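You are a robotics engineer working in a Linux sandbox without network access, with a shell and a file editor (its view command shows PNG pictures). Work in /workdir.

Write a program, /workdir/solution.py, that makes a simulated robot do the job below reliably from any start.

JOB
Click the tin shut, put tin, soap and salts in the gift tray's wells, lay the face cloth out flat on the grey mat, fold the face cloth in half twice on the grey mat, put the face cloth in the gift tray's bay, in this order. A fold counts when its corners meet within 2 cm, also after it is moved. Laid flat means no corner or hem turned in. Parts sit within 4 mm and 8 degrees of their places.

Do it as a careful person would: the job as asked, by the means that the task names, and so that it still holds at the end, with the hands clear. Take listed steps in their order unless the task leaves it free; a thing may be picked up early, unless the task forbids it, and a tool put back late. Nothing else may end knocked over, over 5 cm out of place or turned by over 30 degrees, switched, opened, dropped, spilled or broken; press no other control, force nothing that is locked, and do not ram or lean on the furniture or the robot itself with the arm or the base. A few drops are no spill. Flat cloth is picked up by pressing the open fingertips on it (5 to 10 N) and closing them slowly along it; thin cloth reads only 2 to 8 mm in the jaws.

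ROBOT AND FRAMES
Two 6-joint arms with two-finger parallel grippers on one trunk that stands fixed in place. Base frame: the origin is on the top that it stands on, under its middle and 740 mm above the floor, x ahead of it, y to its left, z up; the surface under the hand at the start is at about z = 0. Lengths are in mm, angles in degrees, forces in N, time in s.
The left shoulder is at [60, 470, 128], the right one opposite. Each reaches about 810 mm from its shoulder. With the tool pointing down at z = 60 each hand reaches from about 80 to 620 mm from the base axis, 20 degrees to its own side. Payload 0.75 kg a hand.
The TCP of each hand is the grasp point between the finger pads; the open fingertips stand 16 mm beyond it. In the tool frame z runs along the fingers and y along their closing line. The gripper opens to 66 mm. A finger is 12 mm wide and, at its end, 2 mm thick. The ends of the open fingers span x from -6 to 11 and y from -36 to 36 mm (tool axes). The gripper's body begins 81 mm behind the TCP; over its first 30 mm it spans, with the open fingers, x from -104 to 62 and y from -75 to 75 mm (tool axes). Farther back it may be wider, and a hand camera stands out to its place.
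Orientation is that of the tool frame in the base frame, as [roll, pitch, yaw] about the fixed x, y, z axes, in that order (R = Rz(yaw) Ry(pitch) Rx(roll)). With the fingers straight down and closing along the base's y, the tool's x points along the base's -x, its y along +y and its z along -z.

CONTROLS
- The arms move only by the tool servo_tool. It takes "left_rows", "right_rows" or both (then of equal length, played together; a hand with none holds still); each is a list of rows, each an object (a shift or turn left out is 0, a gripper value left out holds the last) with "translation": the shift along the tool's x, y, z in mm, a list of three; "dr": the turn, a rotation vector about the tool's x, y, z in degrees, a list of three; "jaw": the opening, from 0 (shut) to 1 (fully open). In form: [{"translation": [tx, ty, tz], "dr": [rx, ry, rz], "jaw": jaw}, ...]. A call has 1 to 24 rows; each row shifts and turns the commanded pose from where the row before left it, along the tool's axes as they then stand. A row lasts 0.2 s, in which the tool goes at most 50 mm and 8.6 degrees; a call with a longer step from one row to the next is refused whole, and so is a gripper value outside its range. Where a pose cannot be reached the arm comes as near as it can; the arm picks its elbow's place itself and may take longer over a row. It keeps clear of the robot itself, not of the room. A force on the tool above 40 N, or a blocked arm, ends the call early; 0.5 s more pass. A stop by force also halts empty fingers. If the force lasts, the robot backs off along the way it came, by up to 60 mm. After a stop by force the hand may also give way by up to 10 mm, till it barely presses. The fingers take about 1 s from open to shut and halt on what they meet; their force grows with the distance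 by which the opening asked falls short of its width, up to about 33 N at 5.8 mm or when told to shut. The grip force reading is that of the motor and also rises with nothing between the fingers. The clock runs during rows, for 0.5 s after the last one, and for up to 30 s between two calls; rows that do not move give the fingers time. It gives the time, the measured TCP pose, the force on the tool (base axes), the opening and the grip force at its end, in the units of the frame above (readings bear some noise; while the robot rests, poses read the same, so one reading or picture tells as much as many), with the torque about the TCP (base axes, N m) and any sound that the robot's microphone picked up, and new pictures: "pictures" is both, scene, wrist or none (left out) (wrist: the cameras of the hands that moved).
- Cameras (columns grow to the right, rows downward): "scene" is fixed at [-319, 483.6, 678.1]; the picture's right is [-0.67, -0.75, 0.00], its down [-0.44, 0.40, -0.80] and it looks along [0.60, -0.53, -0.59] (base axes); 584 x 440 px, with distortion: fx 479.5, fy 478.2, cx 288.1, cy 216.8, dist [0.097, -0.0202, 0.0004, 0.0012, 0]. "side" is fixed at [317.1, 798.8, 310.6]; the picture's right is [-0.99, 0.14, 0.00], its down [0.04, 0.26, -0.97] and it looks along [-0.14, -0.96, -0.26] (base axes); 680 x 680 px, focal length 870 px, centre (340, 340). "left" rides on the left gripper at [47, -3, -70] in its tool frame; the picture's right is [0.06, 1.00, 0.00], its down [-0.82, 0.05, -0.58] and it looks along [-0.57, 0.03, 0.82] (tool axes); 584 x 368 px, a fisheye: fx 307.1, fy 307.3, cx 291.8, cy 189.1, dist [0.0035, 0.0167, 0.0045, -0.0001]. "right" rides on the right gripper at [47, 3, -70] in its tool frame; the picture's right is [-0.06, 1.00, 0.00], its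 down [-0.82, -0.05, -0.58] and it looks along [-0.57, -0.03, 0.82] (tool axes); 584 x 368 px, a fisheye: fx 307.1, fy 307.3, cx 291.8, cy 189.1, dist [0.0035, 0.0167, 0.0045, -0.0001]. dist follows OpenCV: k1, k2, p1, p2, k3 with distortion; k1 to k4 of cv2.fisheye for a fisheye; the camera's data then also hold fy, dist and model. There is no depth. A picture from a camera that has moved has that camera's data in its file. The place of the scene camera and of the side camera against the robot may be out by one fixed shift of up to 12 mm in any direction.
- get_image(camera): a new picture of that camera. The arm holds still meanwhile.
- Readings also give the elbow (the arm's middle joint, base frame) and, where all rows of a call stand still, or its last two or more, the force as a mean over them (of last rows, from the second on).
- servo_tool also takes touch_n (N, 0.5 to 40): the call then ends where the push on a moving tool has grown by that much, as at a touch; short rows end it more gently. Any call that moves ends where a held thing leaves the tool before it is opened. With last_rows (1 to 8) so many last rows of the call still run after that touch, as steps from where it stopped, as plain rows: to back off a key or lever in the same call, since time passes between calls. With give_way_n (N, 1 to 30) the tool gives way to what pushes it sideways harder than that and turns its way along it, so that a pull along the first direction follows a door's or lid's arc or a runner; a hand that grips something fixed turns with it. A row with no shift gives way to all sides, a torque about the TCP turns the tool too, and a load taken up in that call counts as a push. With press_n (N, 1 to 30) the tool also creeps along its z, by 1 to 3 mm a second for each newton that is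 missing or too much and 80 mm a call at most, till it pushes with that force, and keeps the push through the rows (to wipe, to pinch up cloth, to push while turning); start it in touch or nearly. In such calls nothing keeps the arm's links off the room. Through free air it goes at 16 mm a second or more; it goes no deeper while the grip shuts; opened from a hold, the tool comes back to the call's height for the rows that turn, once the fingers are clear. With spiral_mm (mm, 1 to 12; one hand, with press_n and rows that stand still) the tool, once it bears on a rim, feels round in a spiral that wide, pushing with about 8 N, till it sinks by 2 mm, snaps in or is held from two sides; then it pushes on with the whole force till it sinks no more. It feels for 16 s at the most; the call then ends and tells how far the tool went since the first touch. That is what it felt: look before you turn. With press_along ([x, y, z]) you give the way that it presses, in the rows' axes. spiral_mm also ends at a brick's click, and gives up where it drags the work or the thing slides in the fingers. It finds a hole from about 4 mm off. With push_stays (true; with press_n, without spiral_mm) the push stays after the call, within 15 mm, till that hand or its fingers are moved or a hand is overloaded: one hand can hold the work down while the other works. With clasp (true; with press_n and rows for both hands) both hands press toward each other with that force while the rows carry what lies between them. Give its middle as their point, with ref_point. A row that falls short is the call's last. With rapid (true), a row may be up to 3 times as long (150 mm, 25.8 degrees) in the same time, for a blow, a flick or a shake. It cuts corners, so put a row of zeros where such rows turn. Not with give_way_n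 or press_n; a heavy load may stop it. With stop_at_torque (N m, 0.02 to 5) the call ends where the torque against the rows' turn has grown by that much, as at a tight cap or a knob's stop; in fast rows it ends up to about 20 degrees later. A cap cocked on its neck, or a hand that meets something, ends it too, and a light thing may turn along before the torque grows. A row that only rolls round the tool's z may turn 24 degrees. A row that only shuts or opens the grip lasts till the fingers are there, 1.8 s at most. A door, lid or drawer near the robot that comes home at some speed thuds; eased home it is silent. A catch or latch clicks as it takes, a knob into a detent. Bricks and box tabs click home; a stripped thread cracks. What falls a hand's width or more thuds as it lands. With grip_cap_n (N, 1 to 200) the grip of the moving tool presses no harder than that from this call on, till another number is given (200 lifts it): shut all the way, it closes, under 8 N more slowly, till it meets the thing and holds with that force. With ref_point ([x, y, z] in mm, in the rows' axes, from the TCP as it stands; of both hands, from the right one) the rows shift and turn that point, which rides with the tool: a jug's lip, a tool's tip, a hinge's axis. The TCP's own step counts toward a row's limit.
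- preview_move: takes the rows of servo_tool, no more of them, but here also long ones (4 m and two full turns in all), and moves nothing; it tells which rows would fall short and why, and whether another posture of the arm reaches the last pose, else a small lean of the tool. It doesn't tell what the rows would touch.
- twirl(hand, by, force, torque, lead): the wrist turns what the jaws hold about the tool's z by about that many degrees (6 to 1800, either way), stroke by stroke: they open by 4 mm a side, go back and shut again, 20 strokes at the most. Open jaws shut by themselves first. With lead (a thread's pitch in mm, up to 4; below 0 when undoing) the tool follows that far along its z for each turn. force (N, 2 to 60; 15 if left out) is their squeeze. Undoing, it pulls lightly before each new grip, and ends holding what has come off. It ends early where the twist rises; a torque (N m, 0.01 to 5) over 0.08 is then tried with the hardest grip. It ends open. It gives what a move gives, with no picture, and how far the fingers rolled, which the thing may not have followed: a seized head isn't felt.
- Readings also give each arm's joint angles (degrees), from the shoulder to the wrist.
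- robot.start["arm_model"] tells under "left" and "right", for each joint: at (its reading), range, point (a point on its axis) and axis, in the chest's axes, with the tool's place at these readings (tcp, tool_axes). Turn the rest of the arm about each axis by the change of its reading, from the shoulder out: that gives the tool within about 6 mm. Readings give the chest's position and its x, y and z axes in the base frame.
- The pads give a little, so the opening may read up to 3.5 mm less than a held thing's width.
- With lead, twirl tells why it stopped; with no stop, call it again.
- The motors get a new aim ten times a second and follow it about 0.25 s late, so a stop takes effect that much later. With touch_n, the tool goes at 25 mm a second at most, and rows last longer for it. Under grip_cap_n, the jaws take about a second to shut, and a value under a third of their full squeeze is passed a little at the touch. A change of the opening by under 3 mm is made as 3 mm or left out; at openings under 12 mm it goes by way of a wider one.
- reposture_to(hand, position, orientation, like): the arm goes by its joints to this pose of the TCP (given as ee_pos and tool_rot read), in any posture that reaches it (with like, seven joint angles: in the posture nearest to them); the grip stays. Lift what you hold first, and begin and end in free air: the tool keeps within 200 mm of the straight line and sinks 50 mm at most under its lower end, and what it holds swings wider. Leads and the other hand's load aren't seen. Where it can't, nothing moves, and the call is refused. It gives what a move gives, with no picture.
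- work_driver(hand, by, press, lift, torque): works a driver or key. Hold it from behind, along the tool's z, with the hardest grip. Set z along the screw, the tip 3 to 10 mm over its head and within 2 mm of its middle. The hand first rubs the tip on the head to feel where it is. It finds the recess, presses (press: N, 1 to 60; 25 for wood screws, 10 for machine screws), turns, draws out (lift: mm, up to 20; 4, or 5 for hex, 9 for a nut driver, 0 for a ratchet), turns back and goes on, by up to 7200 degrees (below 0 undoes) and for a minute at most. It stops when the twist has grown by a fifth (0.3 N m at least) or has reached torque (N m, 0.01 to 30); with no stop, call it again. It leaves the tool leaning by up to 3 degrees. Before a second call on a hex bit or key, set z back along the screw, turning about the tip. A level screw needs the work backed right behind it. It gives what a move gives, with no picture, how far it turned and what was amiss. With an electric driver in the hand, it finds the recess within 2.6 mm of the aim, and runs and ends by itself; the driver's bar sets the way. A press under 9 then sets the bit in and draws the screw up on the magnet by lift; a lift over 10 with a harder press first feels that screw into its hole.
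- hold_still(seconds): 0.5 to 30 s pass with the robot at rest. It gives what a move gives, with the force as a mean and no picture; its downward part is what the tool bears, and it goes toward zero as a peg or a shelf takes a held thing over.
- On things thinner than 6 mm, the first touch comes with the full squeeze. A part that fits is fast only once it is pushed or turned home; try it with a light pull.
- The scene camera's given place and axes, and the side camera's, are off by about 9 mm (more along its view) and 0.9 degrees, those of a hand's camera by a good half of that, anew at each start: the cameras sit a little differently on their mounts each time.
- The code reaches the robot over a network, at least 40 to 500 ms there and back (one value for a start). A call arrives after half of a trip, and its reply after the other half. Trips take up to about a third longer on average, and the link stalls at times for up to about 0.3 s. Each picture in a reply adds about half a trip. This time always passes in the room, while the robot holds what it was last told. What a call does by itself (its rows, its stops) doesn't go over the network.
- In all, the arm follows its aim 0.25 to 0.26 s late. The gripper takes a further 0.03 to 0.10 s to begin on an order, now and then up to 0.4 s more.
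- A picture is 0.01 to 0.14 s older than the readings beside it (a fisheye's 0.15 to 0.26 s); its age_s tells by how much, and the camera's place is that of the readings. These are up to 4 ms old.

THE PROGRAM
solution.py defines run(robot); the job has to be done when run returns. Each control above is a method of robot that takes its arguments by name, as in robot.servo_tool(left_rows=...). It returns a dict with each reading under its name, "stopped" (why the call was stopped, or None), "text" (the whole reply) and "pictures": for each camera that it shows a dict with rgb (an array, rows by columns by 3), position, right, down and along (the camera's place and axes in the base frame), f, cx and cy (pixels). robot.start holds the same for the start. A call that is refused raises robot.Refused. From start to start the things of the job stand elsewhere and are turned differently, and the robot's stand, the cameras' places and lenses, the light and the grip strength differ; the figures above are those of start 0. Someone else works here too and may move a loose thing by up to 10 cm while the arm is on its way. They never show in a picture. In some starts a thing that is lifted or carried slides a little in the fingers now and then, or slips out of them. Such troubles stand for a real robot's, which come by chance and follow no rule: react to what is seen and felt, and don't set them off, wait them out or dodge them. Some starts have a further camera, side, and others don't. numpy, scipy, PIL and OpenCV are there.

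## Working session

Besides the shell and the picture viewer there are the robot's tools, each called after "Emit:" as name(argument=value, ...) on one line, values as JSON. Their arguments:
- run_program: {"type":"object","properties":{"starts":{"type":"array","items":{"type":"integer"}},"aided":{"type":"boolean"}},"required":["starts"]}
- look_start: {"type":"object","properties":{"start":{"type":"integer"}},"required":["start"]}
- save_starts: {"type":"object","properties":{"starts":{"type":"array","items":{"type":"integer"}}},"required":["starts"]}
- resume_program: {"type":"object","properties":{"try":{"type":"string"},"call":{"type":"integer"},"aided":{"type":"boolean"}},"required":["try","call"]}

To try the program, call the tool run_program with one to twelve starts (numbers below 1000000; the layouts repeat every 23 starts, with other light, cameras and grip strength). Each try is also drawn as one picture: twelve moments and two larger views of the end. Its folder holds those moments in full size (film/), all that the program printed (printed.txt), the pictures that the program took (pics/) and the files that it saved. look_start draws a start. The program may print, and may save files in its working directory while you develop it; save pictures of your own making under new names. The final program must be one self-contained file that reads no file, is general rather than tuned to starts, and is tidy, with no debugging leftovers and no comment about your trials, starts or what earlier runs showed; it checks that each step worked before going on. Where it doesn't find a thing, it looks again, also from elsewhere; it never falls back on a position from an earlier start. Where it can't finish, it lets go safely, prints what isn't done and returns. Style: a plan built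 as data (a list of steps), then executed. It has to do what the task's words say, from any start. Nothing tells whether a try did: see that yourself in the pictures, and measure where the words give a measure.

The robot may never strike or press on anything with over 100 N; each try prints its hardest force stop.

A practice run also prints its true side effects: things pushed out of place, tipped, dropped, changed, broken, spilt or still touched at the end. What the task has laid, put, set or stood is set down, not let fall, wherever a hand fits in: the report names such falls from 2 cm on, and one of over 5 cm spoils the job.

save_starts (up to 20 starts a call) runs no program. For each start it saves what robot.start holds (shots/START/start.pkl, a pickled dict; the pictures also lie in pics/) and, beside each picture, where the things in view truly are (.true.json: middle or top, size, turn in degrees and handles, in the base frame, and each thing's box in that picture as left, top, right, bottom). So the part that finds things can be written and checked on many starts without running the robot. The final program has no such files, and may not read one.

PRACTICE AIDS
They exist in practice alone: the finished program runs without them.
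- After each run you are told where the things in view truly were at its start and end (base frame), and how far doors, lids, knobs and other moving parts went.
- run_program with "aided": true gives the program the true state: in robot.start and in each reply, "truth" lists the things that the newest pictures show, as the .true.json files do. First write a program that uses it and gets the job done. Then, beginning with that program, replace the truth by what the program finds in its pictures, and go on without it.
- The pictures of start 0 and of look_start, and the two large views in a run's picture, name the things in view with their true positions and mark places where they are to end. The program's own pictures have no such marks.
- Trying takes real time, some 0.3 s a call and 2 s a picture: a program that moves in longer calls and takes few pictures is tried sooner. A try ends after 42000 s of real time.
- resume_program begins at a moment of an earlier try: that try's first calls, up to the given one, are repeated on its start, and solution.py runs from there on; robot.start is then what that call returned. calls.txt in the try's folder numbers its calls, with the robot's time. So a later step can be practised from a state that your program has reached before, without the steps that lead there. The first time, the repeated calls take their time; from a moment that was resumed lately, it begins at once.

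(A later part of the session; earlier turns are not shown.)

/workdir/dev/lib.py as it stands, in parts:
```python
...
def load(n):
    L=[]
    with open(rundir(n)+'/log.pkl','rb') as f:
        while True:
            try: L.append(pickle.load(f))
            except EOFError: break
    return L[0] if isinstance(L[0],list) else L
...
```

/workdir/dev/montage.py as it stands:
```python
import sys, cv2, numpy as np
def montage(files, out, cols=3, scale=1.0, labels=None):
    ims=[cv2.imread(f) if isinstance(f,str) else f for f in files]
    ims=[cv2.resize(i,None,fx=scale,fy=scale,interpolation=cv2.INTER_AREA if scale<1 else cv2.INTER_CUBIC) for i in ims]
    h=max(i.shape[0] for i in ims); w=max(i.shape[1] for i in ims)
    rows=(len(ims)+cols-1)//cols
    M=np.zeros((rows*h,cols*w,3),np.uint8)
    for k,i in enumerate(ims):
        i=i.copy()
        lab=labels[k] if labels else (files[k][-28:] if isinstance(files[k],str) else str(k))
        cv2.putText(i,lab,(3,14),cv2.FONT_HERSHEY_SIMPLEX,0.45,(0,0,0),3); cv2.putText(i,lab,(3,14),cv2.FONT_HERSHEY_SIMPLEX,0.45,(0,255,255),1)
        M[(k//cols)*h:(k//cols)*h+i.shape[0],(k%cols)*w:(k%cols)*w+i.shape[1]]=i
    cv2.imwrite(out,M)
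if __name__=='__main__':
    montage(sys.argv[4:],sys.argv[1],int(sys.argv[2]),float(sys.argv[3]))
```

```bash
cd /workdir && cat dev/e10.py dev/x.py dev/lib.py dev/seq.py dev/stage.py; ls runs | tr '\n' ' '; python3 - <<'E'
import json
for t in json.load(open('/workdir/shots/0/pics/000_scene.true.json')) if False else []: pass
import glob
f=glob.glob('/workdir/shots/0/**/*scene*.true.json',recursive=True)[0]
d=json.load(open(f))
for t in (d if isinstance(d,list) else d.get('things',d)):
    if 'cloth' in str(t) or 'mat' in str(t): print(t)
E
```

```text
def run(robot):
    s,rig,W,L,R,off=begin(robot); v=[1,2,10,11,12,16,5,6,14,0,3,7].index(s)
    C=np.array(truth(robot.start,'face cloth')['own_corners'])+off
    Q=drag_in(robot,rig,W,R,off,Q=(260,-40),wide=v%3>0,force=[3,5][v//6],inward=[-95,-95,-80][v%3])
    if Q is None: return
    C=flatten(robot,rig,W,L,R,off,C+np.r_[Q-C[2,:2],0],mode=v%4)
    if C is None: return
    way=[1,-1][v//2%2]
    C=midfold(rig,W,L,R,off,C,way=way,lean=[35,20,45][v%3])
    if C is None: return
    W.park(L)
    fwd=across(unit(C[0,:2]+C[3,:2]-C[1,:2]-C[2,:2])); lf=across(fwd)
    mid=C[:,:2].mean(0)+fwd*way*68
    vw=high_look(W,R,mid,150,380)
    if not pinch(W,{R:grip_pose(R,mid+fwd*way*[0,20][v%2],bearing(fwd),z=6,period=180)},gap=64,force=[6,10][v//4%2],steps=3): return print('! fail fold2 pinch')
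    print('! f2 gap',R.gap); g=R.goal.copy()
    def at(y,z,t=0):
        p=shifted(g,lf*y); p[2]=z; p[4:]-=lf*t; return leaning(R,p)
    rig.go(R,at(0,40),at(0,110),at(-20,175),speed=100,rest=1); cl(rig,'side','lifted2')
    rig.go(R,at(-10,125),at(25,90,10),at(65,55,20),at(100,32,35),at(115,24,35),speed=90,rest=1); cl(rig,'side','down2')
    rig.stay([R],3,jaw=34); rig.go(R,at(160,60,35),at(165,110,15),speed=90,rest=0)
    vw=high_look(W,R,mid+lf*60,150,330)
    C=cl(rig,'side','folded2')+off; print('! fold2',(C-C[0]).round().astype(int)[1:].tolist(),'top',truth(rig.robot._last,'face cloth')['top_z'])

def leaning(arm,pose,way=None):
    for more in range(0,60,3):
        p=pose.copy(); p[4:]+=heading(arm.outward(pose) if way is None else way)*more
        if arm.reaches(p): return p
    print('! unreachable',arm.side,pose); return pose
def grip_pose(arm,p,yaw,z=0,lean=0,period=360):
    """lean only across the closing line"""
    yaw=arm.facing(p,yaw,period); d=heading(yaw); d=d*np.sign(d@heading(arm.outward(p)))
    return leaning(arm,stance(p,z,yaw,d*lean),bearing(d))
def pinch(W,grips,gap=60,force=6,steps=5,shift=None,pictures='wrist'):
    """grips {arm: pose at contact}"""
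    rig=W.rig
    for a,g in grips.items(): W.travel(a,leaning(a,shifted(g,up=40)),jaw=gap,height=80,rest=0)
    rig.move({a:[shifted(g,up=16)] for a,g in grips.items()},speed=80,rest=0)
    rig.move({a:[shifted(g,up=8)] for a,g in grips.items()},speed=60,rest=0)
    jaws=[gap]*7+list(np.linspace(gap,0,steps+1)[1:])+[0]
    rig.stay(list(grips),len(jaws),jaw=jaws,press_n=force,pictures=pictures)
    for a,g in grips.items(): print('   pinch',a.side,a.gap,'off',a.pose()-g)
    return all(a.gap>1 for a in grips)
def nearest(v,p):
    cs=v.corners(); print('   corners',[(c.point.round(),round(c.inward),round(c.angle),round(float(c.flaw),1)) for c in cs],'area',round(v.area),v.whole)
    c=min(cs,key=lambda c:norm(c.point-p[:2])); print('   chosen off by',c.point-p[:2]); return c
def high_look(W,arm,p,twist=150,dist=400,tilt=-15):
    cam=W.look(arm,p,dist,twist,tilt); return ClothView(cam)
def begin(robot):
    s,rig,W,L,R=quick(robot)
    off=np.r_[W.mat[:2,3]-np.array(truth(robot.start,'grey mat')['top'][:2]),0]
    rig.move({arm:[W.rest_pose(arm)] for arm in W.arms},speed=220,jaw=FULL_GAP)
    return s,rig,W,L,R,off
def both(rig,way,**kw): return rig.move({a:[w[a] for w in way] for a in way[0]},**kw)
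def square(C,k):
    a,b=unit(C[(k+1)%4,:2]-C[k,:2]),unit(C[k-1,:2]-C[k,:2]); return Corner(C[k,:2],bearing(a+b),90,0)
def sides(C): return np.r_[norm(C-np.roll(C,1,0)),norm(C[0]-C[2]),norm(C[1]-C[3])].round().astype(int).tolist()
def opened(rig): return truth(rig.robot._last,'face cloth')['lies_open']
def edge_grip(arm,c,side,a=36,b=15):
    """side=+1: the held hem runs from the corner along inward+45"""
    hem=heading(c.inward+45*side); deep=heading(c.inward-45*side)
    return grip_pose(arm,c.point+hem*b+deep*a,bearing(hem))

def rub(W,starts,paths,gap=0,force=4,speed=100,z=8):
    """press the fingertips on the cloth and slide them: starts {arm:pose}, paths {arm:[poses]}"""
    rig=W.rig
    for a,g in starts.items(): W.travel(a,leaning(a,shifted(g,up=40)),jaw=gap,height=80,rest=0)
    rig.move({a:[shifted(g,up=z+6)] for a,g in starts.items()},speed=80,rest=0)
    rig.move({a:[shifted(g,up=z)] for a,g in starts.items()},speed=60,rest=0)
    pts={a:np.array([starts[a]]+list(paths[a])) for a in starts}
    length=max(norm(np.diff(p[:,:2],axis=0)).sum() for p in pts.values()); n=int(np.clip(length/(0.2*speed),3,17))
    tr={a:[None]*6+[shifted(np.array([np.interp(u,np.linspace(0,1,len(p)),col) for col in p.T]),up=z) for u in np.r_[np.arange(1,n+1)/n,1]] for a,p in pts.items()}
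    ok=rig.play(tr,press_n=force,pictures='wrist')
    for a in starts: print('   rub',a.side,'off',a.pose()-pts[a][-1],a.force)
    rig.move({a:[leaning(a,shifted(a.goal,up=45))] for a in starts},speed=120,rest=0)
    return ok
def drag_in(robot,rig,W,R,off,Q=(270,-40.),wide=True,force=4,inward=-95):
    C=np.array(truth(robot.start,'face cloth')['own_corners'])+off
    c=nearest(high_look(W,R,C[2,:2]*.7+.3*C[:,:2].mean(0),150,330),C[2])
    d=36 if wide else 20; a=grip_pose(R,c.inside(d),c.inward,period=180)
    e=stance(np.array(Q)+heading(inward)*d,0,a[3]+wrap(inward-c.inward))
    rub(W,{R:a},{R:[e]},gap=40*wide,force=force)
    return np.array(Q)
def flatten(robot,rig,W,L,R,off,C,sep=244,mode=0,a=45):
    vw=high_look(W,R,C[:,:2].mean(0)+[0,20],150,450); C=cl(rig,'scene','dragged')+off; c2=nearest(vw,C[2]); c3=nearest(vw,C[3])
    print('! seen',round(norm(c2.point-C[2,:2])),round(c2.flaw,1),round(norm(c3.point-C[3,:2])),round(c3.flaw,1),opened(rig))
    if norm(c2.point-C[2,:2])>15: c2=Corner(C[2,:2],-95,90,0)
    if norm(c3.point-C[3,:2])>15: return print('! corner not seen')
    if not pinch(W,{R:edge_grip(R,c3,1,a),L:edge_grip(L,c2,-1,a)},steps=3): return print('! fail pinch',L.gap,R.gap)
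    m=W.mat[:2,3]; yl=max(m[1]+108,-55); xn=m[0]+178-280; ym=yl-140
    def pair(x,z,t=0,s=sep,roll=8): return {L:leaning(L,stance((x,ym+s/2),z,-90,(-t,-roll)),-90),R:leaning(R,stance((x,ym-s/2),z,90,(-t,roll)),90)}
    x1=xn+a+30; l=250-a; t=[0,20,0,20][mode]
    both(rig,[{L:shifted(L.goal,up=20),R:shifted(R.goal,up=20)},pair(300,170,0,sep-15),pair(x1+l+90,240)],speed=140,rest=1); print('! gaps',L.gap,R.gap)
    both(rig,[pair(x1+dx,z,t*k) for dx,z,k in ((l+50,200,0),(l-20,140,.3),(110,75,.6),(50,42,1),(-6,34,1))],speed=120,rest=1,pictures='wrist'); cl(rig,'side','laid'); print('  ',L.pose(),R.pose())
    us=np.linspace(0,1,5)[1:]
    if mode in(0,3):
        both(rig,[pair(x1,18,t),pair(x1+4,10)],speed=60,rest=0,pictures='wrist')
        rig.play({h:[None]*5+[pair(x1+4-32*u,10)[h] for u in us] for h in (L,R)},jaw=[0]*5+list(64*us),press_n=4,pictures='wrist')
    else:
        rig.play({h:[pair(x1-6-20*u,34,t)[h] for u in np.r_[us,1]] for h in (L,R)},jaw=list(44*us),pictures='wrist')
    rig.move({h:[leaning(h,shifted(h.goal,up=50))] for h in (L,R)},rest=0)
    C=cl(rig,'side','released')+off; print('! flat',mode,sides(C),C[2:,2].astype(int),opened(rig))
    def tips(x): return {L:leaning(L,stance((x,yl-18),0,-90,(-10,-8)),-70),R:leaning(R,stance((x,yl-262),0,90,(-10,8)),90)}
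    def at(arm,p): return leaning(arm,stance(p,0,-90 if arm is L else 90,(-10,-8 if arm is L else 8)),-70 if arm is L else 90)
    if min(sides(C)[:4])<273:
        e=tips(xn+262+90); rub(W,{L:at(L,square(C,1).inside(25)),R:at(R,square(C,0).inside(25))},{h:[e[h]] for h in e})
        C=cl(rig,'side','forth')+off; print('! forth',sides(C),C[2:,2].astype(int),opened(rig))
        e=tips(xn+18); rub(W,{L:at(L,square(C,2).inside(25)),R:at(R,square(C,3).inside(25))},{h:[e[h]] for h in e})
        C=cl(rig,'side','back')+off; print('! back',sides(C),opened(rig))
    return C
def midfold(rig,W,L,R,off,C,way=1,lean=35,force=6,b=15,top=175,bias=0):
    fwd=unit(C[0,:2]+C[1,:2]-C[2,:2]-C[3,:2]); lf=across(fwd)
    ml,mr=(C[1,:2]+C[2,:2])/2+fwd*bias,(C[0,:2]+C[3,:2])/2+fwd*bias
    if not pinch(W,{L:grip_pose(L,ml-lf*b,bearing(-lf),lean=8),R:grip_pose(R,mr+lf*b,bearing(lf),lean=8)},gap=64,force=force,steps=3): return print('! fail fold pinch')
    g={h:h.goal.copy() for h in (L,R)}; d=fwd*way
    def pair(x,z,t=0):
        out={}
        for h in (L,R):
            p=shifted(g[h],d*x); p[2]=z; p[4:]-=d*t; out[h]=leaning(h,p,bearing(-lf if h is L else lf))
        return out
    both(rig,[pair(0,30),pair(-20,100),pair(-70,top)],speed=100,rest=1); cl(rig,'side','lifted'); print('! gaps',L.gap,R.gap)
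    both(rig,[pair(-60,125),pair(-25,90,lean*.3),pair(15,52,lean*.6),pair(50,26,lean),pair(65,18,lean)],speed=90,rest=1); cl(rig,'side','down')
    rig.stay([L,R],3,jaw=22)
    both(rig,[pair(65+45,18+35,lean),pair(65+50,100,lean/2)],speed=90,rest=0)
    C=cl(rig,'side','folded')+off; print('! fold',way,lean,'meet',(C[2]-C[1]).round().astype(int),(C[3]-C[0]).round().astype(int),'top',truth(rig.robot._last,'face cloth')['top_z'])
    return C
import os
if os.path.exists('/workdir/tmp/m1.png'): os.remove('/workdir/tmp/m1.png')
import sys,glob,pickle,json; sys.path.insert(0,'/workdir/dev')
for _f in sorted(glob.glob('/workdir/src/[a-y]_*.py')): exec(compile(open(_f).read(),_f,'exec'))
from montage import montage
np.set_printoptions(suppress=True,linewidth=200,precision=2)
def rundir(n): return glob.glob('/workdir/runs/%03d_*'%n)[0] if isinstance(n,int) else n
def load(n):
    L=[]
    with open(rundir(n)+'/log.pkl','rb') as f:
        while True:
            try: L.append(pickle.load(f))
            except EOFError: break
    return L[0] if isinstance(L[0],list) else L
def truth(reply,name): return next((t for t in reply.get('truth',[]) if t['name']==name),None)
def bgr(a): return np.ascontiguousarray(a[...,::-1])
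class FakeRobot:
    def __init__(s,start): s.start=start
def read_cal(path):
    return eval([l for l in open(path+'/trace.txt') if l.startswith('CAL')][-1][4:])
def cam_of(L,k,side,cal):
    arm=Arm(side,L[0]['out']); o,m=cal[side[0].upper()]; arm.offsets=np.array(o); arm.mount=np.array(m); arm.update(L[k]['out'])
    c=Camera(L[k]['out']['pictures'][side]); c.place=arm.true_tool()@arm.mount; return c
def draw_view(v,im=None):
    c=v.camera; im=bgr(c.rgb).copy() if im is None else im
    for p,o in zip(c.pixels(raised(v.outline,3)),v.open): 
        x,y=np.round(p).astype(int)
        if 0<=y<im.shape[0] and 0<=x<im.shape[1]: im[y,x]=(0,255,0) if o else (0,0,255)
    for k in v.corners():
        a,b=np.round(c.pixels(raised([k.point,k.inside(30)],3))).astype(int); cv2.line(im,tuple(a),tuple(b),(255,0,0),1); cv2.putText(im,'%.1f'%k.flaw,tuple(a),0,.45,(255,255,255),1)
    return im
exec(open('/workdir/dev/lib.py').read())
# usage: seq.py cols scale spec...   spec = run:start:cam[,cam]:first:last[:crop]  (call numbers as in trace.txt; negative = from the end)
ims=[];labs=[]
for spec in sys.argv[3:]:
    p=spec.split(':'); L=load('/workdir/runs/%03d_start%s'%(int(p[0]),p[1]) if p[1] else int(p[0])); a,b=int(p[3]),int(p[4])
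    if a<0: a+=len(L)
    if b<0: b+=len(L)
    for i in range(a,min(b+1,len(L))):
        for c,pic in (L[i]['out'].get('pictures') or {}).items():
            if c in p[2].split(','):
                im=bgr(pic['rgb'])
                if len(p)>5: x0,y0,x1,y1=map(int,p[5].split(',')); im=im[y0:y1,x0:x1]
                elif c=='side': im=cv2.resize(im,None,fx=.65,fy=.65,interpolation=cv2.INTER_AREA)
                ims.append(im); labs.append('s%s #%d %s'%(p[1],i,c))
montage(ims,'/workdir/tmp/m1.png',int(sys.argv[1]),float(sys.argv[2]),labs); print(len(ims))
exec(open('/workdir/dev/lib.py').read())
# stage.py run starts cams cols scale [first_tag_index]: pictures (fixed cameras cropped round the cloth)
run=int(sys.argv[1]); ims=[];labs=[]
for s in sys.argv[2].split(','):
    L=load('/workdir/runs/%03d_start%s'%(run,s)); rng=[int(x) for x in sys.argv[6].split(':')] if len(sys.argv)>6 else [0,9999]
    rng=[r+len(L) if r<0 else r for r in rng]
    for i,c in enumerate(L):
        if not rng[0]<=i<=rng[1]: continue
        for n,pic in (c['out'].get('pictures') or {}).items():
            if n not in sys.argv[3].split(','): continue
            im=bgr(pic['rgb'])
            if n in('side','scene'):
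                cam=Camera(pic); t=truth(c['out'],'face cloth'); p=np.array(t['centre'] if t else [250,-150,20.]); p[2]=max(p[2],40)
                u,v=cam.pixels(p); r=cam.focal[0]*200/norm(p-cam.place[:3,3])
                M=np.array([[190/r,0,190-u*190/r],[0,190/r,140-v*190/r]]); im=cv2.warpAffine(im,M,(380,280),flags=cv2.INTER_CUBIC)
            else: im=cv2.resize(im[:330,68:516],(380,280),interpolation=cv2.INTER_AREA)
            ims.append(im); labs.append('s%s #%d %s'%(s,i,n))
montage(ims,'/workdir/tmp/m1.png',int(sys.argv[4]),float(sys.argv[5]),labs); print(len(ims))
002_start0 003_start0 004_start1 004_start11 004_start14 004_start15 004_start17 004_start19 004_start3 004_start8 005_start1 005_start10 005_start12 005_start2 005_start3 005_start4 005_start5 005_start6 006_start1 006_start10 006_start12 006_start2 006_start3 006_start4 006_start5 006_start6 007_start0 007_start1 007_start10 007_start11 007_start12 007_start2 007_start3 007_start4 007_start5 007_start6 007_start7 007_start9 008_start0 008_start1 008_start10 008_start11 008_start12 008_start2 008_start3 008_start4 008_start5 008_start6 008_start7 008_start9 009_start0 009_start1 009_start2 009_start3 009_start4 009_start5 010_start0 010_start1 010_start2 010_start3 010_start4 010_start5 011_start13 011_start14 011_start15 011_start16 011_start3 011_start4 011_start6 011_start7 011_start8 011_start9 012_start0 012_start1 012_start10 012_start11 012_start12 012_start14 012_start15 012_start16 012_start2 012_start5 012_start6 012_start8 013_start0 013_start1 013_start10 013_start11 013_start12 013_start14 013_start16 013_start2 013_start3 013_start5 013_start6 013_start7 014_start0 014_start1 014_start11 014_start12 014_start15 014_start3 014_start4 014_start5 014_start6 014_start7 014_start8 014_start9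 015_start13 015_start18 015_start3 015_start4 015_start7 {'name': 'face cloth', 'centre': [283.0, -546.0, 22.0], 'corners': [[188.0, -594.0, 5.0], [314.0, -646.0, 25.0], [316.0, -409.0, 3.0], [234.0, -437.0, 30.0]], 'top_z': 60.0, 'own_corners': [[252.0, -615.0, 6.0], [335.0, -558.0, 3.0], [316.0, -409.0, 3.0], [188.0, -594.0, 5.0]], 'lies_open': 0.33, 'box': [379, 154, 453, 200]}
{'name': 'grey mat', 'top': [185.0, -160.0, 0.0], 'size': [360.0, 380.0], 'yaw': 90.0}
```

```bash
cd /workdir && cat sim/rep.py; cat sim/a3.py sim/a4.py
```

```text
# my own rough stand-in for the cloth, to try fold paths
import mujoco, numpy as np, cv2, math, time, sys, pickle
from scipy.spatial.transform import Rotation
np.set_printoptions(suppress=True,linewidth=200,precision=1)
def turn(v): return cv2.Rodrigues(np.radians(np.asarray(v,float)))[0]
DOWN=np.diag([-1.,1,-1])
def rot(p): return turn([p[5],-p[4],0])@turn([0,0,p[3]])@DOWN
def hand(n,x,csolref,imp):
    f=lambda s,k:f'''<body name="{n}{k}"><joint name="{n}{k}" type="slide" axis="0 {s} 0" range="0 .034" damping="4" armature=".05"/>
      <geom type="mesh" mesh="f{k}" mass=".0001" friction="2" contype="0" conaffinity="0" condim="3" priority="1" solref="{csolref}" solimp="{imp}"/></body>'''
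    return f'''<body name="m{n}" mocap="true" pos="{x} 0 .5"/><body name="{n}" pos="{x} 0 .5" gravcomp="1"><freejoint/><inertial pos="0 0 0" mass="1" diaginertia=".01 .01 .01"/>{f(1,"a")}{f(-1,"b")}</body>'''
def finger(s):
    return ' '.join('%g %g %g'%(x/1e3,s*y/1e3,z/1e3) for z,w,t in((0,6,2),(-25,8,8),(-70,14,18)) for x in(-w,w) for y in(0,t))
class Sim:
    def __init__(s,N=11,young=3e3,thick=.003,mass=.03,mu=1.0,mu_mat=0.7,solref='0.01 1',dt=.002,csolref='0.006 1',damp=0.0005,imp=".9 .95 .002",cone="pyramidal",eimp=".9 .95 .001",ratio=1,it=60,clamp=1.0,arm=0.0):
        s.N=N; sp=.28/(N-1)
        el=f'<elasticity young="{young}" poisson="0" thickness="{thick}" elastic2d="bend" damping="0"/>' if young else ''
        s.m=mujoco.MjModel.from_xml_string(f'''<mujoco><size memory="200M"/><option timestep="{dt}" solver="CG" iterations="{it}" tolerance="1e-6" integrator="Euler" jacobian="sparse" cone="{cone}" impratio="{ratio}"/>
        <asset><mesh name="fa" vertex="{finger(1)}"/><mesh name="fb" vertex="{finger(-1)}"/></asset>
        <worldbody><geom type="plane" size="1 1 .1" friction="{mu_mat}" contype="4" conaffinity="1" priority="1" solref="{csolref}" solimp="{imp}"/>
        {hand("L",.5,csolref,imp)}{hand("R",-.5,csolref,imp)}
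        <flexcomp name="c" type="grid" count="{N} {N} 1" spacing="{sp} {sp} {sp}" pos="0 0 .003" radius=".003" dim="2" mass="{mass}">
        <edge equality="true" solref="{solref}" solimp="{eimp}"/><contact selfcollide="auto" internal="false" friction="{mu}" solref="{csolref}" solimp="{imp}" condim="3" contype="1" conaffinity="1"/>{el}</flexcomp></worldbody>
        <equality><weld body1="L" body2="mL" solref=".025 1" solimp=".5 .5 .001"/><weld body1="R" body2="mR" solref=".025 1" solimp=".5 .5 .001"/>
        {"".join(f'<connect body1="{h}" body2="c_{i}" anchor="0 0 0" active="false" solref=".006 1" solimp=".95 .99 .001"/>' for h in "LR" for i in range(30))}<joint joint1="La" joint2="Lb" solref=".005 1"/><joint joint1="Ra" joint2="Rb" solref=".005 1"/></equality>
        <actuator>{"".join(f'<position joint="{j}" kp="600" forcerange="-{clamp} {clamp}"/>' for j in("La","Lb","Ra","Rb"))}</actuator></mujoco>''')
        s.m.dof_damping[16:]=damp; s.m.dof_armature[16:]=arm; mujoco.mj_setConst(s.m,mujoco.MjData(s.m))
        s.d=mujoco.MjData(s.m); s.pose={'L':np.array([500.,0,500,0,0,0]),'R':np.array([-500.,0,500,0,0,0])}; s.gap={'L':64.,'R':64.}; s.film=[]
        for h in 'LR': s.put(h,s.pose[h],64)
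    def aim(s,h,p,g):
        k='LR'.index(h); s.d.mocap_pos[k]=p[:3]/1e3; s.d.mocap_quat[k]=np.roll(Rotation.from_matrix(rot(p)).as_quat(),1); s.d.ctrl[2*k:2*k+2]=g/2e3
    def put(s,h,p,g):
        k='LR'.index(h); p=np.array(p,float); s.aim(h,p,g); s.pose[h]=p; s.gap[h]=g
        s.d.qpos[9*k:9*k+9]=np.r_[s.d.mocap_pos[k],s.d.mocap_quat[k],g/2e3,g/2e3]; s.d.qvel[8*k:8*k+8]=0; mujoco.mj_forward(s.m,s.d)
    def wait(s,t): mujoco.mj_step(s.m,s.d,int(t/s.m.opt.timestep))
    def move(s,paths,speed=130,gap=None,t=None):
        for ps in zip(*paths.values()):
            a={h:s.pose[h] for h in paths}; g0=dict(s.gap); b={h:np.array(p,float) for h,p in zip(paths,ps)}
            T=t or max(max(np.linalg.norm((b[h]-a[h])[:3])/speed,np.linalg.norm((b[h]-a[h])[3:])/60) for h in paths)
            n=max(1,int(T/.01))
            for i in range(1,n+1):
                for h in paths:
                    s.pose[h]=a[h]+(b[h]-a[h])*i/n
                    if gap is not None: s.gap[h]=g0[h]+(gap-g0[h])*i/n
                    s.aim(h,s.pose[h],s.gap[h])
                s.wait(.01)
    def jaw(s,hs,g,t=.6): s.move({h:[s.pose[h]] for h in hs},gap=g,t=t); s.wait(.15)
    def jaws(s,h): k='LR'.index(h); return 1e3*s.d.qpos[9*k+7:9*k+9].sum()
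    def V(s): return s.d.flexvert_xpos.reshape(s.N,s.N,3)*1e3
    def C(s): V=s.V(); return np.array([V[0,0],V[-1,0],V[-1,-1],V[0,-1]])
    def save(s): return (s.d.qpos.copy(),s.d.qvel.copy(),dict(s.pose),dict(s.gap))
    def load(s,st):
        s.d.qpos[:]=st[0]; s.d.qvel[:]=st[1]; s.pose=dict(st[2]); s.gap=dict(st[3])
        for h in 'LR': s.aim(h,s.pose[h],s.gap[h])
        mujoco.mj_forward(s.m,s.d)
    def snap(s,tag=''): s.film.append((tag,s.V().copy(),dict(s.pose),{h:s.jaws(h) for h in 'LR'}))
    def tell(s):
        C=s.C(); D=np.linalg.norm(C[:,None,:2]-C[None,:,:2],axis=-1); top=s.V()[...,2].max()
        if D.max()<120: Q=C-C.mean(0); return '<4:%.0f x%s y%s z%s top%.0f>'%(D.max(),*(np.round(a).astype(int) for a in(Q[:,0],Q[:,1],C[:,2])),top)
        if max(D[0,1],D[2,3])<70: return '<2 %s %s top%.0f>'%(np.round(C[0]-C[1]).astype(int),np.round(C[3]-C[2]).astype(int),top)
        return '<%s top%.0f>'%(np.round(C).astype(int).tolist(),top)
def draw(fr,az,el,size=260,scale=.75,centre=None):
    tag,V,pose,gap=fr; N=len(V); R=turn([el-90,0,0])@turn([0,0,-az]); c=V.reshape(-1,3).mean(0) if centre is None else centre
    P=lambda X:(X-c)@R.T; im=np.full((size,size,3),255,np.uint8); T=[]
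    for i in range(N-1):
        for j in range(N-1):
            for t in((V[i,j],V[i+1,j],V[i+1,j+1]),(V[i,j],V[i+1,j+1],V[i,j+1])):
                q=P(np.array(t)); n=np.cross(q[1]-q[0],q[2]-q[0]); n/=np.linalg.norm(n); T.append((q[:,2].mean(),q,np.array((150,150,255) if n[2]>0 else (255,190,130))*(.55+.45*abs(n[2]))))
    px=lambda q:np.round((np.c_[q[:,0],-q[:,1]]*scale+size/2)*8).astype(np.int32)
    for _,q,col in sorted(T,key=lambda t:t[0]): cv2.fillPoly(im,[px(q)],col.tolist(),shift=3); cv2.polylines(im,[px(q)],True,(90,90,90),1,cv2.LINE_AA,3)
    for h,p in pose.items():
        for sg in(1,-1): cv2.polylines(im,[px(P(p[:3]+np.array([[0,sg*(gap[h]/2+1),0],[0,sg*(gap[h]/2+8),-70]])@rot(p).T))],False,(0,0,0),2,shift=3)
    for k,q in enumerate(px(P(np.array([V[0,0],V[-1,0],V[-1,-1],V[0,-1]])))): cv2.circle(im,tuple(int(x) for x in q//8),3,[(0,0,255),(0,160,0),(255,0,0),(0,200,200)][k],-1)
    cv2.putText(im,tag,(2,12),0,.4,(0,0,0)); return im
def sheet(frames,views,cols=6,**k):
    ims=[draw(f,*v,**k) for f in frames for v in views]; ims+=[ims[0]*0+255]*(-len(ims)%cols)
    cv2.imwrite('/workdir/tmp/m1.png',np.vstack([np.hstack(ims[i:i+cols]) for i in range(0,len(ims),cols)]))
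def St(x,y,z,yaw,lx=0,ly=0): return np.array([x,y,z,yaw,lx,ly],float)
def up(p,z=0,x=0,y=0): return p+np.array([x,y,z,0,0,0])
def pinch(s,grips,layers=1,lines=2):
    V=s.V().copy(); N=s.N; E=[]; b0=s.m.body('c_0').id
    for h,p in grips.items():
        s.put(h,p,56); R=rot(p); k=2+30*'LR'.index(h); D=np.linalg.norm(V[...,:2]-p[:2],axis=-1); found=[]
        for f in np.argsort(D.ravel()):
            ij=np.array(divmod(f,N))
            if D[tuple(ij)]<32 and all(np.linalg.norm(np.clip(V[tuple(ij)][2]-V[tuple(q)][2],-99,99))>3 and np.abs(ij-q).max()>2 for q in found): found.append(ij)
        found=sorted(found,key=lambda q:-V[tuple(q)][2])[:layers][::-1]
        ok=lambda q:(q>=0).all() and (q<N).all()
        for n,ij in enumerate(found):
            dirs=[np.array(a) for a in((1,0),(-1,0),(0,1),(0,-1))]
            vec=lambda a:(V[tuple(ij+a)]-V[tuple(ij)]) if ok(ij+a) else V[tuple(ij)]-V[tuple(ij-a)]
            a=max(dirs,key=lambda a:vec(a)@R[:,1]); side=[b for b in dirs if a@b==0 and ok(ij+b)]; b=min(side,key=lambda b:D[tuple(ij+b)])
            for q in [ij,ij+b][:lines]:
                x=((V[tuple(q)]-p[:3])@R)[0]
                for t in(-1,0,1):
                    if ok(q+t*a):
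                        a0=(V[tuple(q+t*a)]-p[:3])@R; a1=np.array([x,t*(2.6+5*n),-3 if t else -30.7]); a1[2]-=6*n; a1[2]+=a0[2]*0
                        s.m.eq_obj2id[k]=b0+(q+t*a)@[N,1]; s.m.eq_data[k,:6]=np.r_[a0/1e3,0,0,0]; s.d.eq_active[k]=1; E.append((k,a0,a1)); k+=1
        s.gap[h]=10*len(found); s.aim(h,p,s.gap[h])
    for u in np.linspace(0,1,60):
        for k,a0,a1 in E:
            w=np.array([u,1-math.cos(u*math.pi/2),math.sin(u*math.pi/2)]); s.m.eq_data[k,:3]=(a0+(a1-a0)*w)/1e3
        s.wait(.012)
def let_go(s,hs,**k):
    s.wait(.2)
    for h in hs: k=2+30*'LR'.index(h); s.d.eq_active[k:k+30]=0; s.put(h,St(500 if h=='L' else -500,0,500,0),64)
    s.wait(1.)
def laying(end,way,run,lean,length=140):
    way=np.array(way,float)
    return [np.r_[end[:2]+way*run*(sh-1),h*length/140+end[2],end[3],end[4:]-way*lean*np.clip(sh/.8,0,1)] for sh,h in zip([-.05,0,.2,.4,.6,.8,1.],[157,132,90,54,24,2,0])]
def fold1_mid(s):
    G={'L':St(0,124,0,-90,0,-8),'R':St(0,-124,0,90,0,8)}; pinch(s,G); g=[s.jaws(h) for h in G]
    s.move({h:[up(p,35),up(p,110,-25)]+laying(up(p,18,55),(1,0),170,40) for h,p in G.items()}); s.snap('laid'); let_go(s,G); s.snap('strip'); return g
def hold(s,grips,nodes,targets=None):
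    """attach given nodes rigidly (optionally moving them to targets in the hand's frame)"""
    V=s.V().copy(); b0=s.m.body('c_0').id; E=[]
    for h,p in grips.items():
        s.put(h,p,8); R=rot(p); k=2+30*'LR'.index(h)
        for n,q in enumerate(nodes[h]):
            a0=(V[q]-p[:3])@R; a1=a0 if targets is None else np.array(targets[h][n],float)
            s.m.eq_obj2id[k]=b0+q[0]*s.N+q[1]; s.m.eq_data[k,:6]=np.r_[a0/1e3,0,0,0]; s.d.eq_active[k]=1; E.append((k,a0,a1)); k+=1
    if targets is not None:
        for u in np.linspace(0,1,50):
            for k,a0,a1 in E: s.m.eq_data[k,:3]=(a0+(a1-a0)*u)/1e3
            s.wait(.012)
def corner_nodes(s,c):
    N=s.N; i,j=[(0,0),(N-1,0),(N-1,N-1),(0,N-1)][c]; a,b=(1 if i==0 else -1),(1 if j==0 else -1)
    return [(i,j),(i+a,j),(i,j+b)]
def under(s,G,way,targets,L=270,run=250,h1=130,snap=True,zend=6):
    """G: grips (poses); way: direction of the body from the grip; targets(): final xy for each hand"""
    w=np.r_[way,0,0,0,0]; P={h:s.pose[h].copy() for h in G}; at=lambda p,a,z:np.r_[(p+w*a)[:2],z,p[3:]]
    s.move({h:[at(p,10,40),at(p,30,150),at(p,10,L+25)] for h,p in P.items()}); s.wait(.5); s.snap('hang')
    s.move({h:[at(p,20,L+5),at(p,20+run*.3,L*.8),at(p,20+run*.7,h1+25),at(p,20+run,h1),at(p,20+run-55,h1)] for h,p in P.items()}); s.snap('half')
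    T=targets(); r=h1
    s.move({h:[np.r_[T[h]+np.array(way)*r*(1-math.sin(a)),zend+(r-zend)*math.cos(a)*.9,P[h][3:]] for a in np.radians([15,30,45,60,75,90])] for h in G},speed=100); s.snap('down')
    let_go(s,G); s.snap('free')
def strip_state(**kw):
    s=Sim(**kw); G={'L':St(-122,122,3,135),'R':St(-122,-122,3,-135)}; hold(s,G,{'L':corner_nodes(s,3),'R':corner_nodes(s,0)})
    under(s,G,(1,0),lambda:{'L':s.C()[2,:2]+[18,-18],'R':s.C()[1,:2]+[18,18]},zend=9); s.film=[]; return s
def over(s,G,way,T,zend,l0,l1,H=110,n=8):
    P={h:s.pose[h].copy() for h in G}; way=np.array(way,float); paths={}
    for h,p in P.items():
        paths[h]=[np.r_[p[:2]+(T[h]-p[:2])*(1-math.cos(a))/2,p[2]+(zend-p[2])*a/math.pi+H*math.sin(a),p[3],way*(l0+(-l1-l0)*min(1,a/2.6))] for a in np.linspace(0,math.pi,n+1)[1:]]
    s.move({h:q[:n//2] for h,q in paths.items()},speed=110); s.snap('mid'); s.move({h:q[n//2:] for h,q in paths.items()},speed=110); s.snap('down')
from rep import *
from multiprocessing import Pool
def job(kw):
    kw=dict(kw); mode=kw.pop('mode'); s=Sim(**kw); N=s.N; out=[mode,kw]
    G={'L':St(-122,122,3,135),'R':St(-122,-122,3,-135)}; hold(s,G,{'L':corner_nodes(s,3),'R':corner_nodes(s,0)})
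    under(s,G,(1,0),lambda:{'L':s.C()[2,:2]+[18,-18],'R':s.C()[1,:2]+[18,18]},zend=9); out.append(s.tell()); s.film=s.film[-1:]
    C=s.C(); V=s.V(); c=(C[2]+C[3])/2
    if mode=='corner':
        G={'R':St(c[0]+18,c[1]-18,3,135)}; hold(s,G,{'R':corner_nodes(s,3)+corner_nodes(s,2)})
        under(s,G,(0,-1),lambda:{'R':s.C()[:2,:2].mean(0)+[18,-18]},zend=15,L=290)
    elif mode[:3]=='mid':
        k=int(mode[3]); p=St(V[k,-1,0],c[1]-10,3,0); G={'R':p}; hold(s,G,{'R':[(i,j) for i in(k,k+1,N-1-k,N-2-k) for j in(N-1,N-2)]})
        under(s,G,(0,-1),lambda:{'R':s.C()[:2,:2].mean(0)+p[:2]-c[:2]},zend=15)
    else:
        m=N//2; f=V[m,-1].copy(); G={'R':St(c[0]+18,c[1]-18,3,135),'L':St(f[0]-18,f[1]-18,3,45)}
        hold(s,G,{'R':corner_nodes(s,3)+corner_nodes(s,2),'L':[(i,N-1) for i in(m-1,m,m+1)]+[(m,N-2)]})
        under(s,G,(0,-1),lambda:{'R':s.C()[:2,:2].mean(0)+[18,-18],'L':s.V()[m,0,:2]+[-18,-18]},zend=15)
    out.append(s.tell()); print(*out,flush=True); return [s.film[0],s.film[1],s.film[2],s.film[4]]
if __name__=='__main__':
    R=Pool(2).map(job,[dict(mode=m,young=y,N=N) for y,N in((3e3,11),(1e4,11),(3e3,15)) for m in('corner','mid1','mid2','two')],1)
    ims=[np.hstack([draw(r[0],-30,30,200,.6),draw(r[1],-20,10,200,.55),draw(r[2],-140,30,200,.6),draw(r[3],-140,30,200,.8),draw(r[3],0,90,200,.8)]) for r in R[4:]]
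    cv2.imwrite('/workdir/tmp/m1.png',cv2.resize(np.vstack(ims),None,fx=.85,fy=.85,interpolation=cv2.INTER_AREA))
from rep import *
from multiprocessing import Pool
def job(kw):
    kw=dict(kw); mode=kw.pop('mode'); s=strip_state(**kw); N=s.N; out=[mode,kw]; m=N//2
    C=s.C(); V=s.V().copy(); c=(C[2]+C[3])/2; b=(C[0]+C[1])/2; h=280/(N-1)
    # ideal face grip on the last row of nodes only (free to swing), or two rows with the hand turning 180
    if mode=='two':
        G={'R':St(c[0],c[1],6,90),'L':St(V[m,-1,0],c[1],6,90)}; hold(s,G,{'R':[(0,N-1),(N-1,N-1)],'L':[(m,N-1)]}); T={'R':b[:2],'L':V[m,0,:2]}
    else:
        k=int(mode[3]); p=St(V[k,-1,0],c[1],6,90); G={'R':p}; hold(s,G,{'R':[(i,N-1) for i in(k,k+1,N-1-k,N-2-k)]}); T={'R':np.array([p[0],b[1]])}
    over(s,G,(0,-1),T,20,90,90); out.append(s.tell()); let_go(s,G); s.snap('free')
    out.append(s.tell()); print(*out,flush=True); return s.film
if __name__=='__main__':
    R=Pool(2).map(job,[dict(mode=m,young=y,N=N,solref=sr) for y,N,sr in((3e3,11,'.01 1'),(1e4,11,'.02 1'),(3e3,13,'.02 1'),(3e3,15,'.01 1')) for m in('mid0','mid1','mid2','two')],1)
    ims=[np.hstack([draw(r[0],-70,20,200,.6),draw(r[2],-40,30,200,.9),draw(r[2],0,90,200,.9)]) for r in R]
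    cv2.imwrite('/workdir/tmp/m1.png',np.hstack([np.vstack(ims[4:8]),np.vstack(ims[12:])]))
```

```bash
cd /workdir && for s in 13 18 3 4 7; do echo "== $s"; grep '^!' runs/015_start$s/trace.txt | sed -n '1,40p' | cut -c1-130 | grep -E 'strip|hang|lay |free|v lean|gaps|! M |! P |! U ' | head -14; done; python3 dev/stage.py 15 13 side 5 0.8 0:110
```

```text
== 13
!  gaps [4.5, 6.9]
!  strip [282. 139. 285. 138.] 8.7 <0.51 [ 14 275  10 278]>
! v lean1 40 off 22 lean 60
!  gaps [8.6]
! hang <4:43 al[ 18  14 -13 -20] ac[-9 -1  0 10] z[50 39 32 52] top202>
! lay <4:43 al[ 22  -1 -20  -1] ac[-11   0   1  11] z[ 3  3  4 14] top42>
! free <4:44 al[ 22  -1 -20  -1] ac[-11  -1   1  10] z[ 3  3  5 15] top33>
!  gaps [9.3]
! M <4:42 al[  7 -12 -12  17] ac[-20 -12  12  19] z[ 3  3  6 17] top45>
! P <4:41 al[  7 -11 -13  17] ac[-20 -11  12  20] z[ 3  3  5 16] top43>
! Chang <4:45 al[ 19   8 -23  -4] ac[-7  2  7 -2] z[240 231 252 261] top279>
! Cfree <4:50 al[ 19   8 -27   0] ac[-18   1   2  14] z[ 6  3 21 26] top42>
!  gaps [11.0]
!  gaps [16.2]
== 18
! v lean1 52 off 38 lean 60
!  gaps [4.1]
! hang <0.18 [102  40 162  77]>
! lay <0.33 [107  62 211  98]>
! free <0.34 [107  61 211  97]>
! Chang <4:81 al[ -1  21 -31  10] ac[  2 -30 -21  49] z[ 14   3  19 248] top261>
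! Cfree <0.37 [ 81  37 161 220]>
!  gaps [0.0]
!  gaps [0.0]
! Rhang <0.38 [ 82  36 160 218]>
== 3
!  gaps [6.8, 6.2]
!  strip [285. 140. 290. 152.] 12.2 <2: [-8 17  0] [-30  19   3]>
! v lean1 40 off 22 lean 60
!  gaps [13.0]
! hang <4:87 al[ 20 -22 -43  44] ac[-15  -3  10   9] z[40 58 55 61] top199>
! lay <4:47 al[-16  -2  -3  21] ac[-21  -5  17   8] z[3 7 3 3] top44>
! free <4:47 al[-16  -2  -2  21] ac[-21  -5  17   8] z[3 7 3 3] top37>
! Chang <4:23 al[-2  0 -6  9] ac[ 0 -2  9 -8] z[241 255 248 242] top274>
! Cfree <4:38 al[-13   2   2  10] ac[-15   0  20  -5] z[3 7 6 3] top34>
!  gaps [7.3]
! Rhang <4:46 al[  2   9  13 -25] ac[ 11  12  -4 -19] z[366 379 382 164] top402>
== 4
! v lean1 52 off 38 lean 60
!  gaps [4.2]
! hang <4:112 al[  1 -38 -11  48] ac[-45 -32  67  10] z[62 65  3  7] top218>
! lay <0.29 [ 31 127  81  58]>
! free <0.30 [ 31 128  81  59]>
! P <0.30 [ 30 140  82  61]>
! U <0.30 [ 29 138  81  62]>
! Chang <4:104 al[ 36 -42  28 -21] ac[ 30 -22  42 -50] z[  3 142 208  20] top273>
! Cfree <0.48 [177 160 256 114]>
!  gaps [0.0]
!  gaps [0.0]
! Rhang <0.48 [177 160 256 114]>
== 7
!  gaps [6.6, 6.4]
!  strip [288. 141. 283. 142.] 5.7 <2: [-8 11  2] [-15  10   9]>
! v lean1 40 off 52 lean 60
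!  gaps [9.0]
! hang <4:72 al[ 25 -22 -34  32] ac[-24  11  18  -5] z[35 63 63 46] top217>
! lay <4:74 al[-16  10  12  -6] ac[-37  19  32 -14] z[3 3 3 3] top41>
! free <4:74 al[-16  10  11  -5] ac[-37  18  32 -14] z[3 3 3 3] top44>
!  gaps [13.6]
! M <4:60 al[-17  10  19 -12] ac[-28   8  21   0] z[3 4 8 3] top53>
! P <4:60 al[-17  10  19 -12] ac[-28   8  21   0] z[3 4 8 3] top53>
! Chang <4:91 al[ 34  -2  -6 -25] ac[ 10  20  30 -59] z[230  33   5   9] top254>
! Cfree <0.34 [119  12  87 145]>
!  gaps [0.0]
!  gaps [0.0]
12
```

View /workdir/tmp/m1.png

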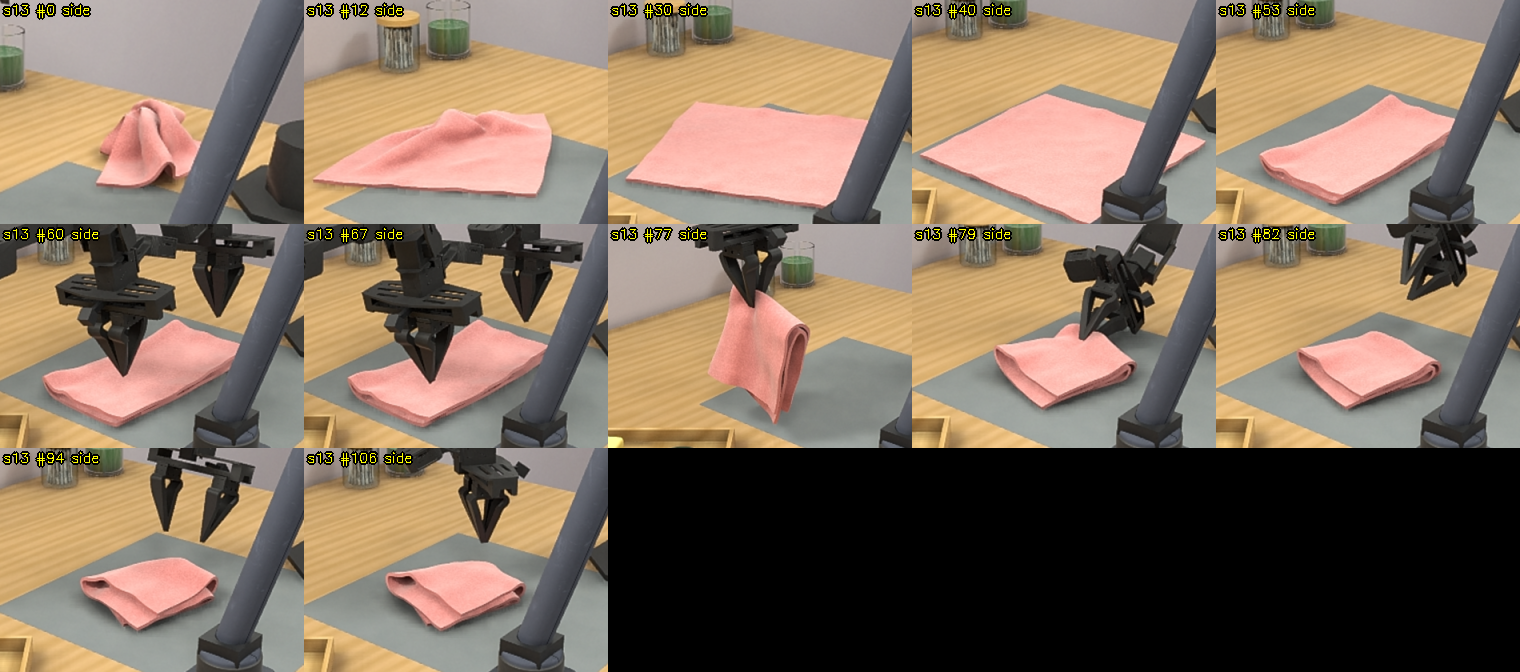

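```bash
cd /workdir && python3 - <<'E'
exec(open('/workdir/dev/lib.py').read())
c=json.load(open('dev/cals.json')); print(list(c))
for s in range(20):
    st=pickle.load(open(f'shots/{s}/start.pkl','rb'))
    fs=glob.glob(f'shots/{s}/**/*scene*.true.json',recursive=True)[0]; d=json.load(open(fs)); d=d if isinstance(d,list) else d.get('things',d)
    m=[t for t in d if t['name']=='grey mat'][0]; t=[t for t in d if t['name']=='gift tray']
    print(s,'side' in st['pictures'],m['top'],t and (t[0].get('top') or t[0].get('centre'),t[0].get('yaw')), np.round(st['pictures']['side']['position']) if 'side' in st['pictures'] else '')
E
tail -c 900 dev/cals.py; cat dev/t24.py
```

```text
['1', '10', '12', '2', '3', '4', '5', '6', '0', '11', '7', '9', '13', '14', '15', '16', '8']
0 True [185.0, -160.0, 0.0] ([278.0, 174.0, 12.0], 147.0) [317. 799. 311.]
1 True [185.0, -110.0, 0.0] ([256.0, 136.0, 12.0], 88.0) [ 501. -926.  322.]
2 True [185.0, -110.0, 0.0] ([286.0, 260.0, 12.0], 31.0) [ 429. -944.  341.]
3 True [185.0, -210.0, 0.0] ([250.0, 194.0, 12.0], -96.0) [577. 621. 512.]
4 True [185.0, -210.0, 0.0] ([196.0, 212.0, 12.0], -86.0) [-310.  610.  534.]
5 True [185.0, -60.0, 0.0] ([287.0, 223.0, 12.0], 105.0) [564. 701. 447.]
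6 True [185.0, -110.0, 0.0] ([234.0, 189.0, 12.0], -172.0) [561. 713. 351.]
7 True [185.0, -210.0, 0.0] ([253.0, 185.0, 12.0], -175.0) [275. 768. 443.]
8 True [185.0, -160.0, 0.0] [] [ 199. -996.  498.]
9 True [185.0, -210.0, 0.0] ([255.0, 218.0, 12.0], -136.0) [ -679. -1490.   824.]
10 True [185.0, -110.0, 0.0] ([269.0, 206.0, 12.0], -8.0) [ 130. -981.  393.]
11 True [185.0, -210.0, 0.0] ([263.0, 170.0, 12.0], -39.0) [ 517. -985.  453.]
12 True [185.0, -210.0, 0.0] ([223.0, 211.0, 12.0], -75.0) [ 436. -995.  511.]
13 True [185.0, -210.0, 0.0] ([241.0, 203.0, 12.0], 40.0) [-344.  580.  454.]
14 True [185.0, -110.0, 0.0] ([313.0, 201.0, 12.0], 146.0) [583. 746. 323.]
15 True [185.0, -110.0, 0.0] ([269.0, 79.0, 12.0], 45.0) [ 233. -980.  346.]
16 True [185.0, -110.0, 0.0] ([259.0, 221.0, 12.0], -102.0) [ 349. -947.  434.]
17 True [185.0, -210.0, 0.0] ([281.0, 78.0, 12.0], 135.0) [  220. -1070.   356.]
18 True [185.0, -160.0, 0.0] ([310.0, 191.0, 12.0], 91.0) [ 612. -911.  387.]
19 True [135.0, -160.0, 0.0] ([138.0, 231.0, 12.0], 111.0) [ 349. -986.  425.]
.array(robot.start['pictures']['scene']['position'])
    s=min(KEYS,key=lambda s:norm(key-KEYS[s]))
    if s not in CALS: W.survey()
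    else:
        cal=CALS[s][1]
        for arm in W.arms:
            o,m=cal[arm.side[0].upper()]; arm.offsets=np.array(o); arm.mount=np.array(m); arm.goal=arm.pose()
        W.places={TRAY:np.array(cal['tray']),MAT:np.array(cal['mat'])}
    L,R=W.arms
    print('CAL',dict(L=(L.offsets.tolist(),L.mount.tolist()),R=(R.offsets.tolist(),R.mount.tolist()),tray=W.tray.tolist(),mat=W.mat.tolist()))
    return s,rig,W,L,R
def cl(rig,cam='side',tag=''):
    cams=[c for c in cam.split(',') if c in rig.robot.start['pictures']] or ['scene']
    for c in cams: o=rig.robot.get_image(camera=c)
    t=truth(o,'face cloth')
    if t:
        print('   cloth',tag,np.array(t['own_corners']).astype(int).tolist(),t['lies_open'],t['top_z']); return np.array(t['own_corners'])
# dry check of the planned poses for all layouts
exec(open('/workdir/dev/lib.py').read())
print(turn([0,-30,0])[:,2])
for s in range(20):
    st=pickle.load(open(f'/workdir/shots/{s}/start.pkl','rb')); T={}
    for f in glob.glob(f'/workdir/shots/{s}/pics/*.true.json'):
        for t in json.load(open(f))['things']: T[t['name']]=t
    rig=Rig(FakeRobot(st)); W=World(rig); L,R=W.arms; t=T["gift tray's bay"]
    W.places={TRAY:flat_frame(*t['top'][:2],t['yaw'])@flat_frame(0,41,0),MAT:flat_frame(*T['grey mat']['top'][:2],0)}
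    P=Packer(W); F=Folder(W,P); H=F.hands; out=[]
    def slide(p):
        sh=p-W.tray[:2,3]; g=P.wall_grip(sh); out.append('slide %s'%sh.round()); W.places[TRAY]=frame(raised(sh,0))@W.tray
    P.slide_tray=slide; F.make_room()
    f=lambda p:'X' if p is None else '%d,%d'%tuple(p[4:])
    E=F.goal_corners(17)
    out+=['sp',f(H.leaned(L,stance(E[2],0,-90,(-6,-8)))),f(H.leaned(R,stance(E[3],0,90,(-6,8)))),f(H.leaned(L,stance(F.goal+[200,115],0,-90,(-6,-8)))),f(H.leaned(R,stance(F.goal+[200,115],0,60)))]
    way=np.array([1.,0])
    for arm,inw in((L,np.array([0,-1.])),(R,np.array([0,1.]))):
        pose=stance(F.goal-inw*124-way*8,0,bearing(inw),inw*8); path=[pose,shifted(pose,up=35),shifted(pose,-way*25,110)]+H.laying(shifted(pose,way*75,18),way,190,40)
        ok=[H.leaned(arm,p,inw) for p in path]; out+=[arm.side[0],' '.join('X' if p is None else '%d'%p[5] for p in ok)]
    v=W.vantage(R,F.goal,470,150,-20,25); out.append(str(v.round()))
    print(s,F.goal.round(),' | '.join(out))
```

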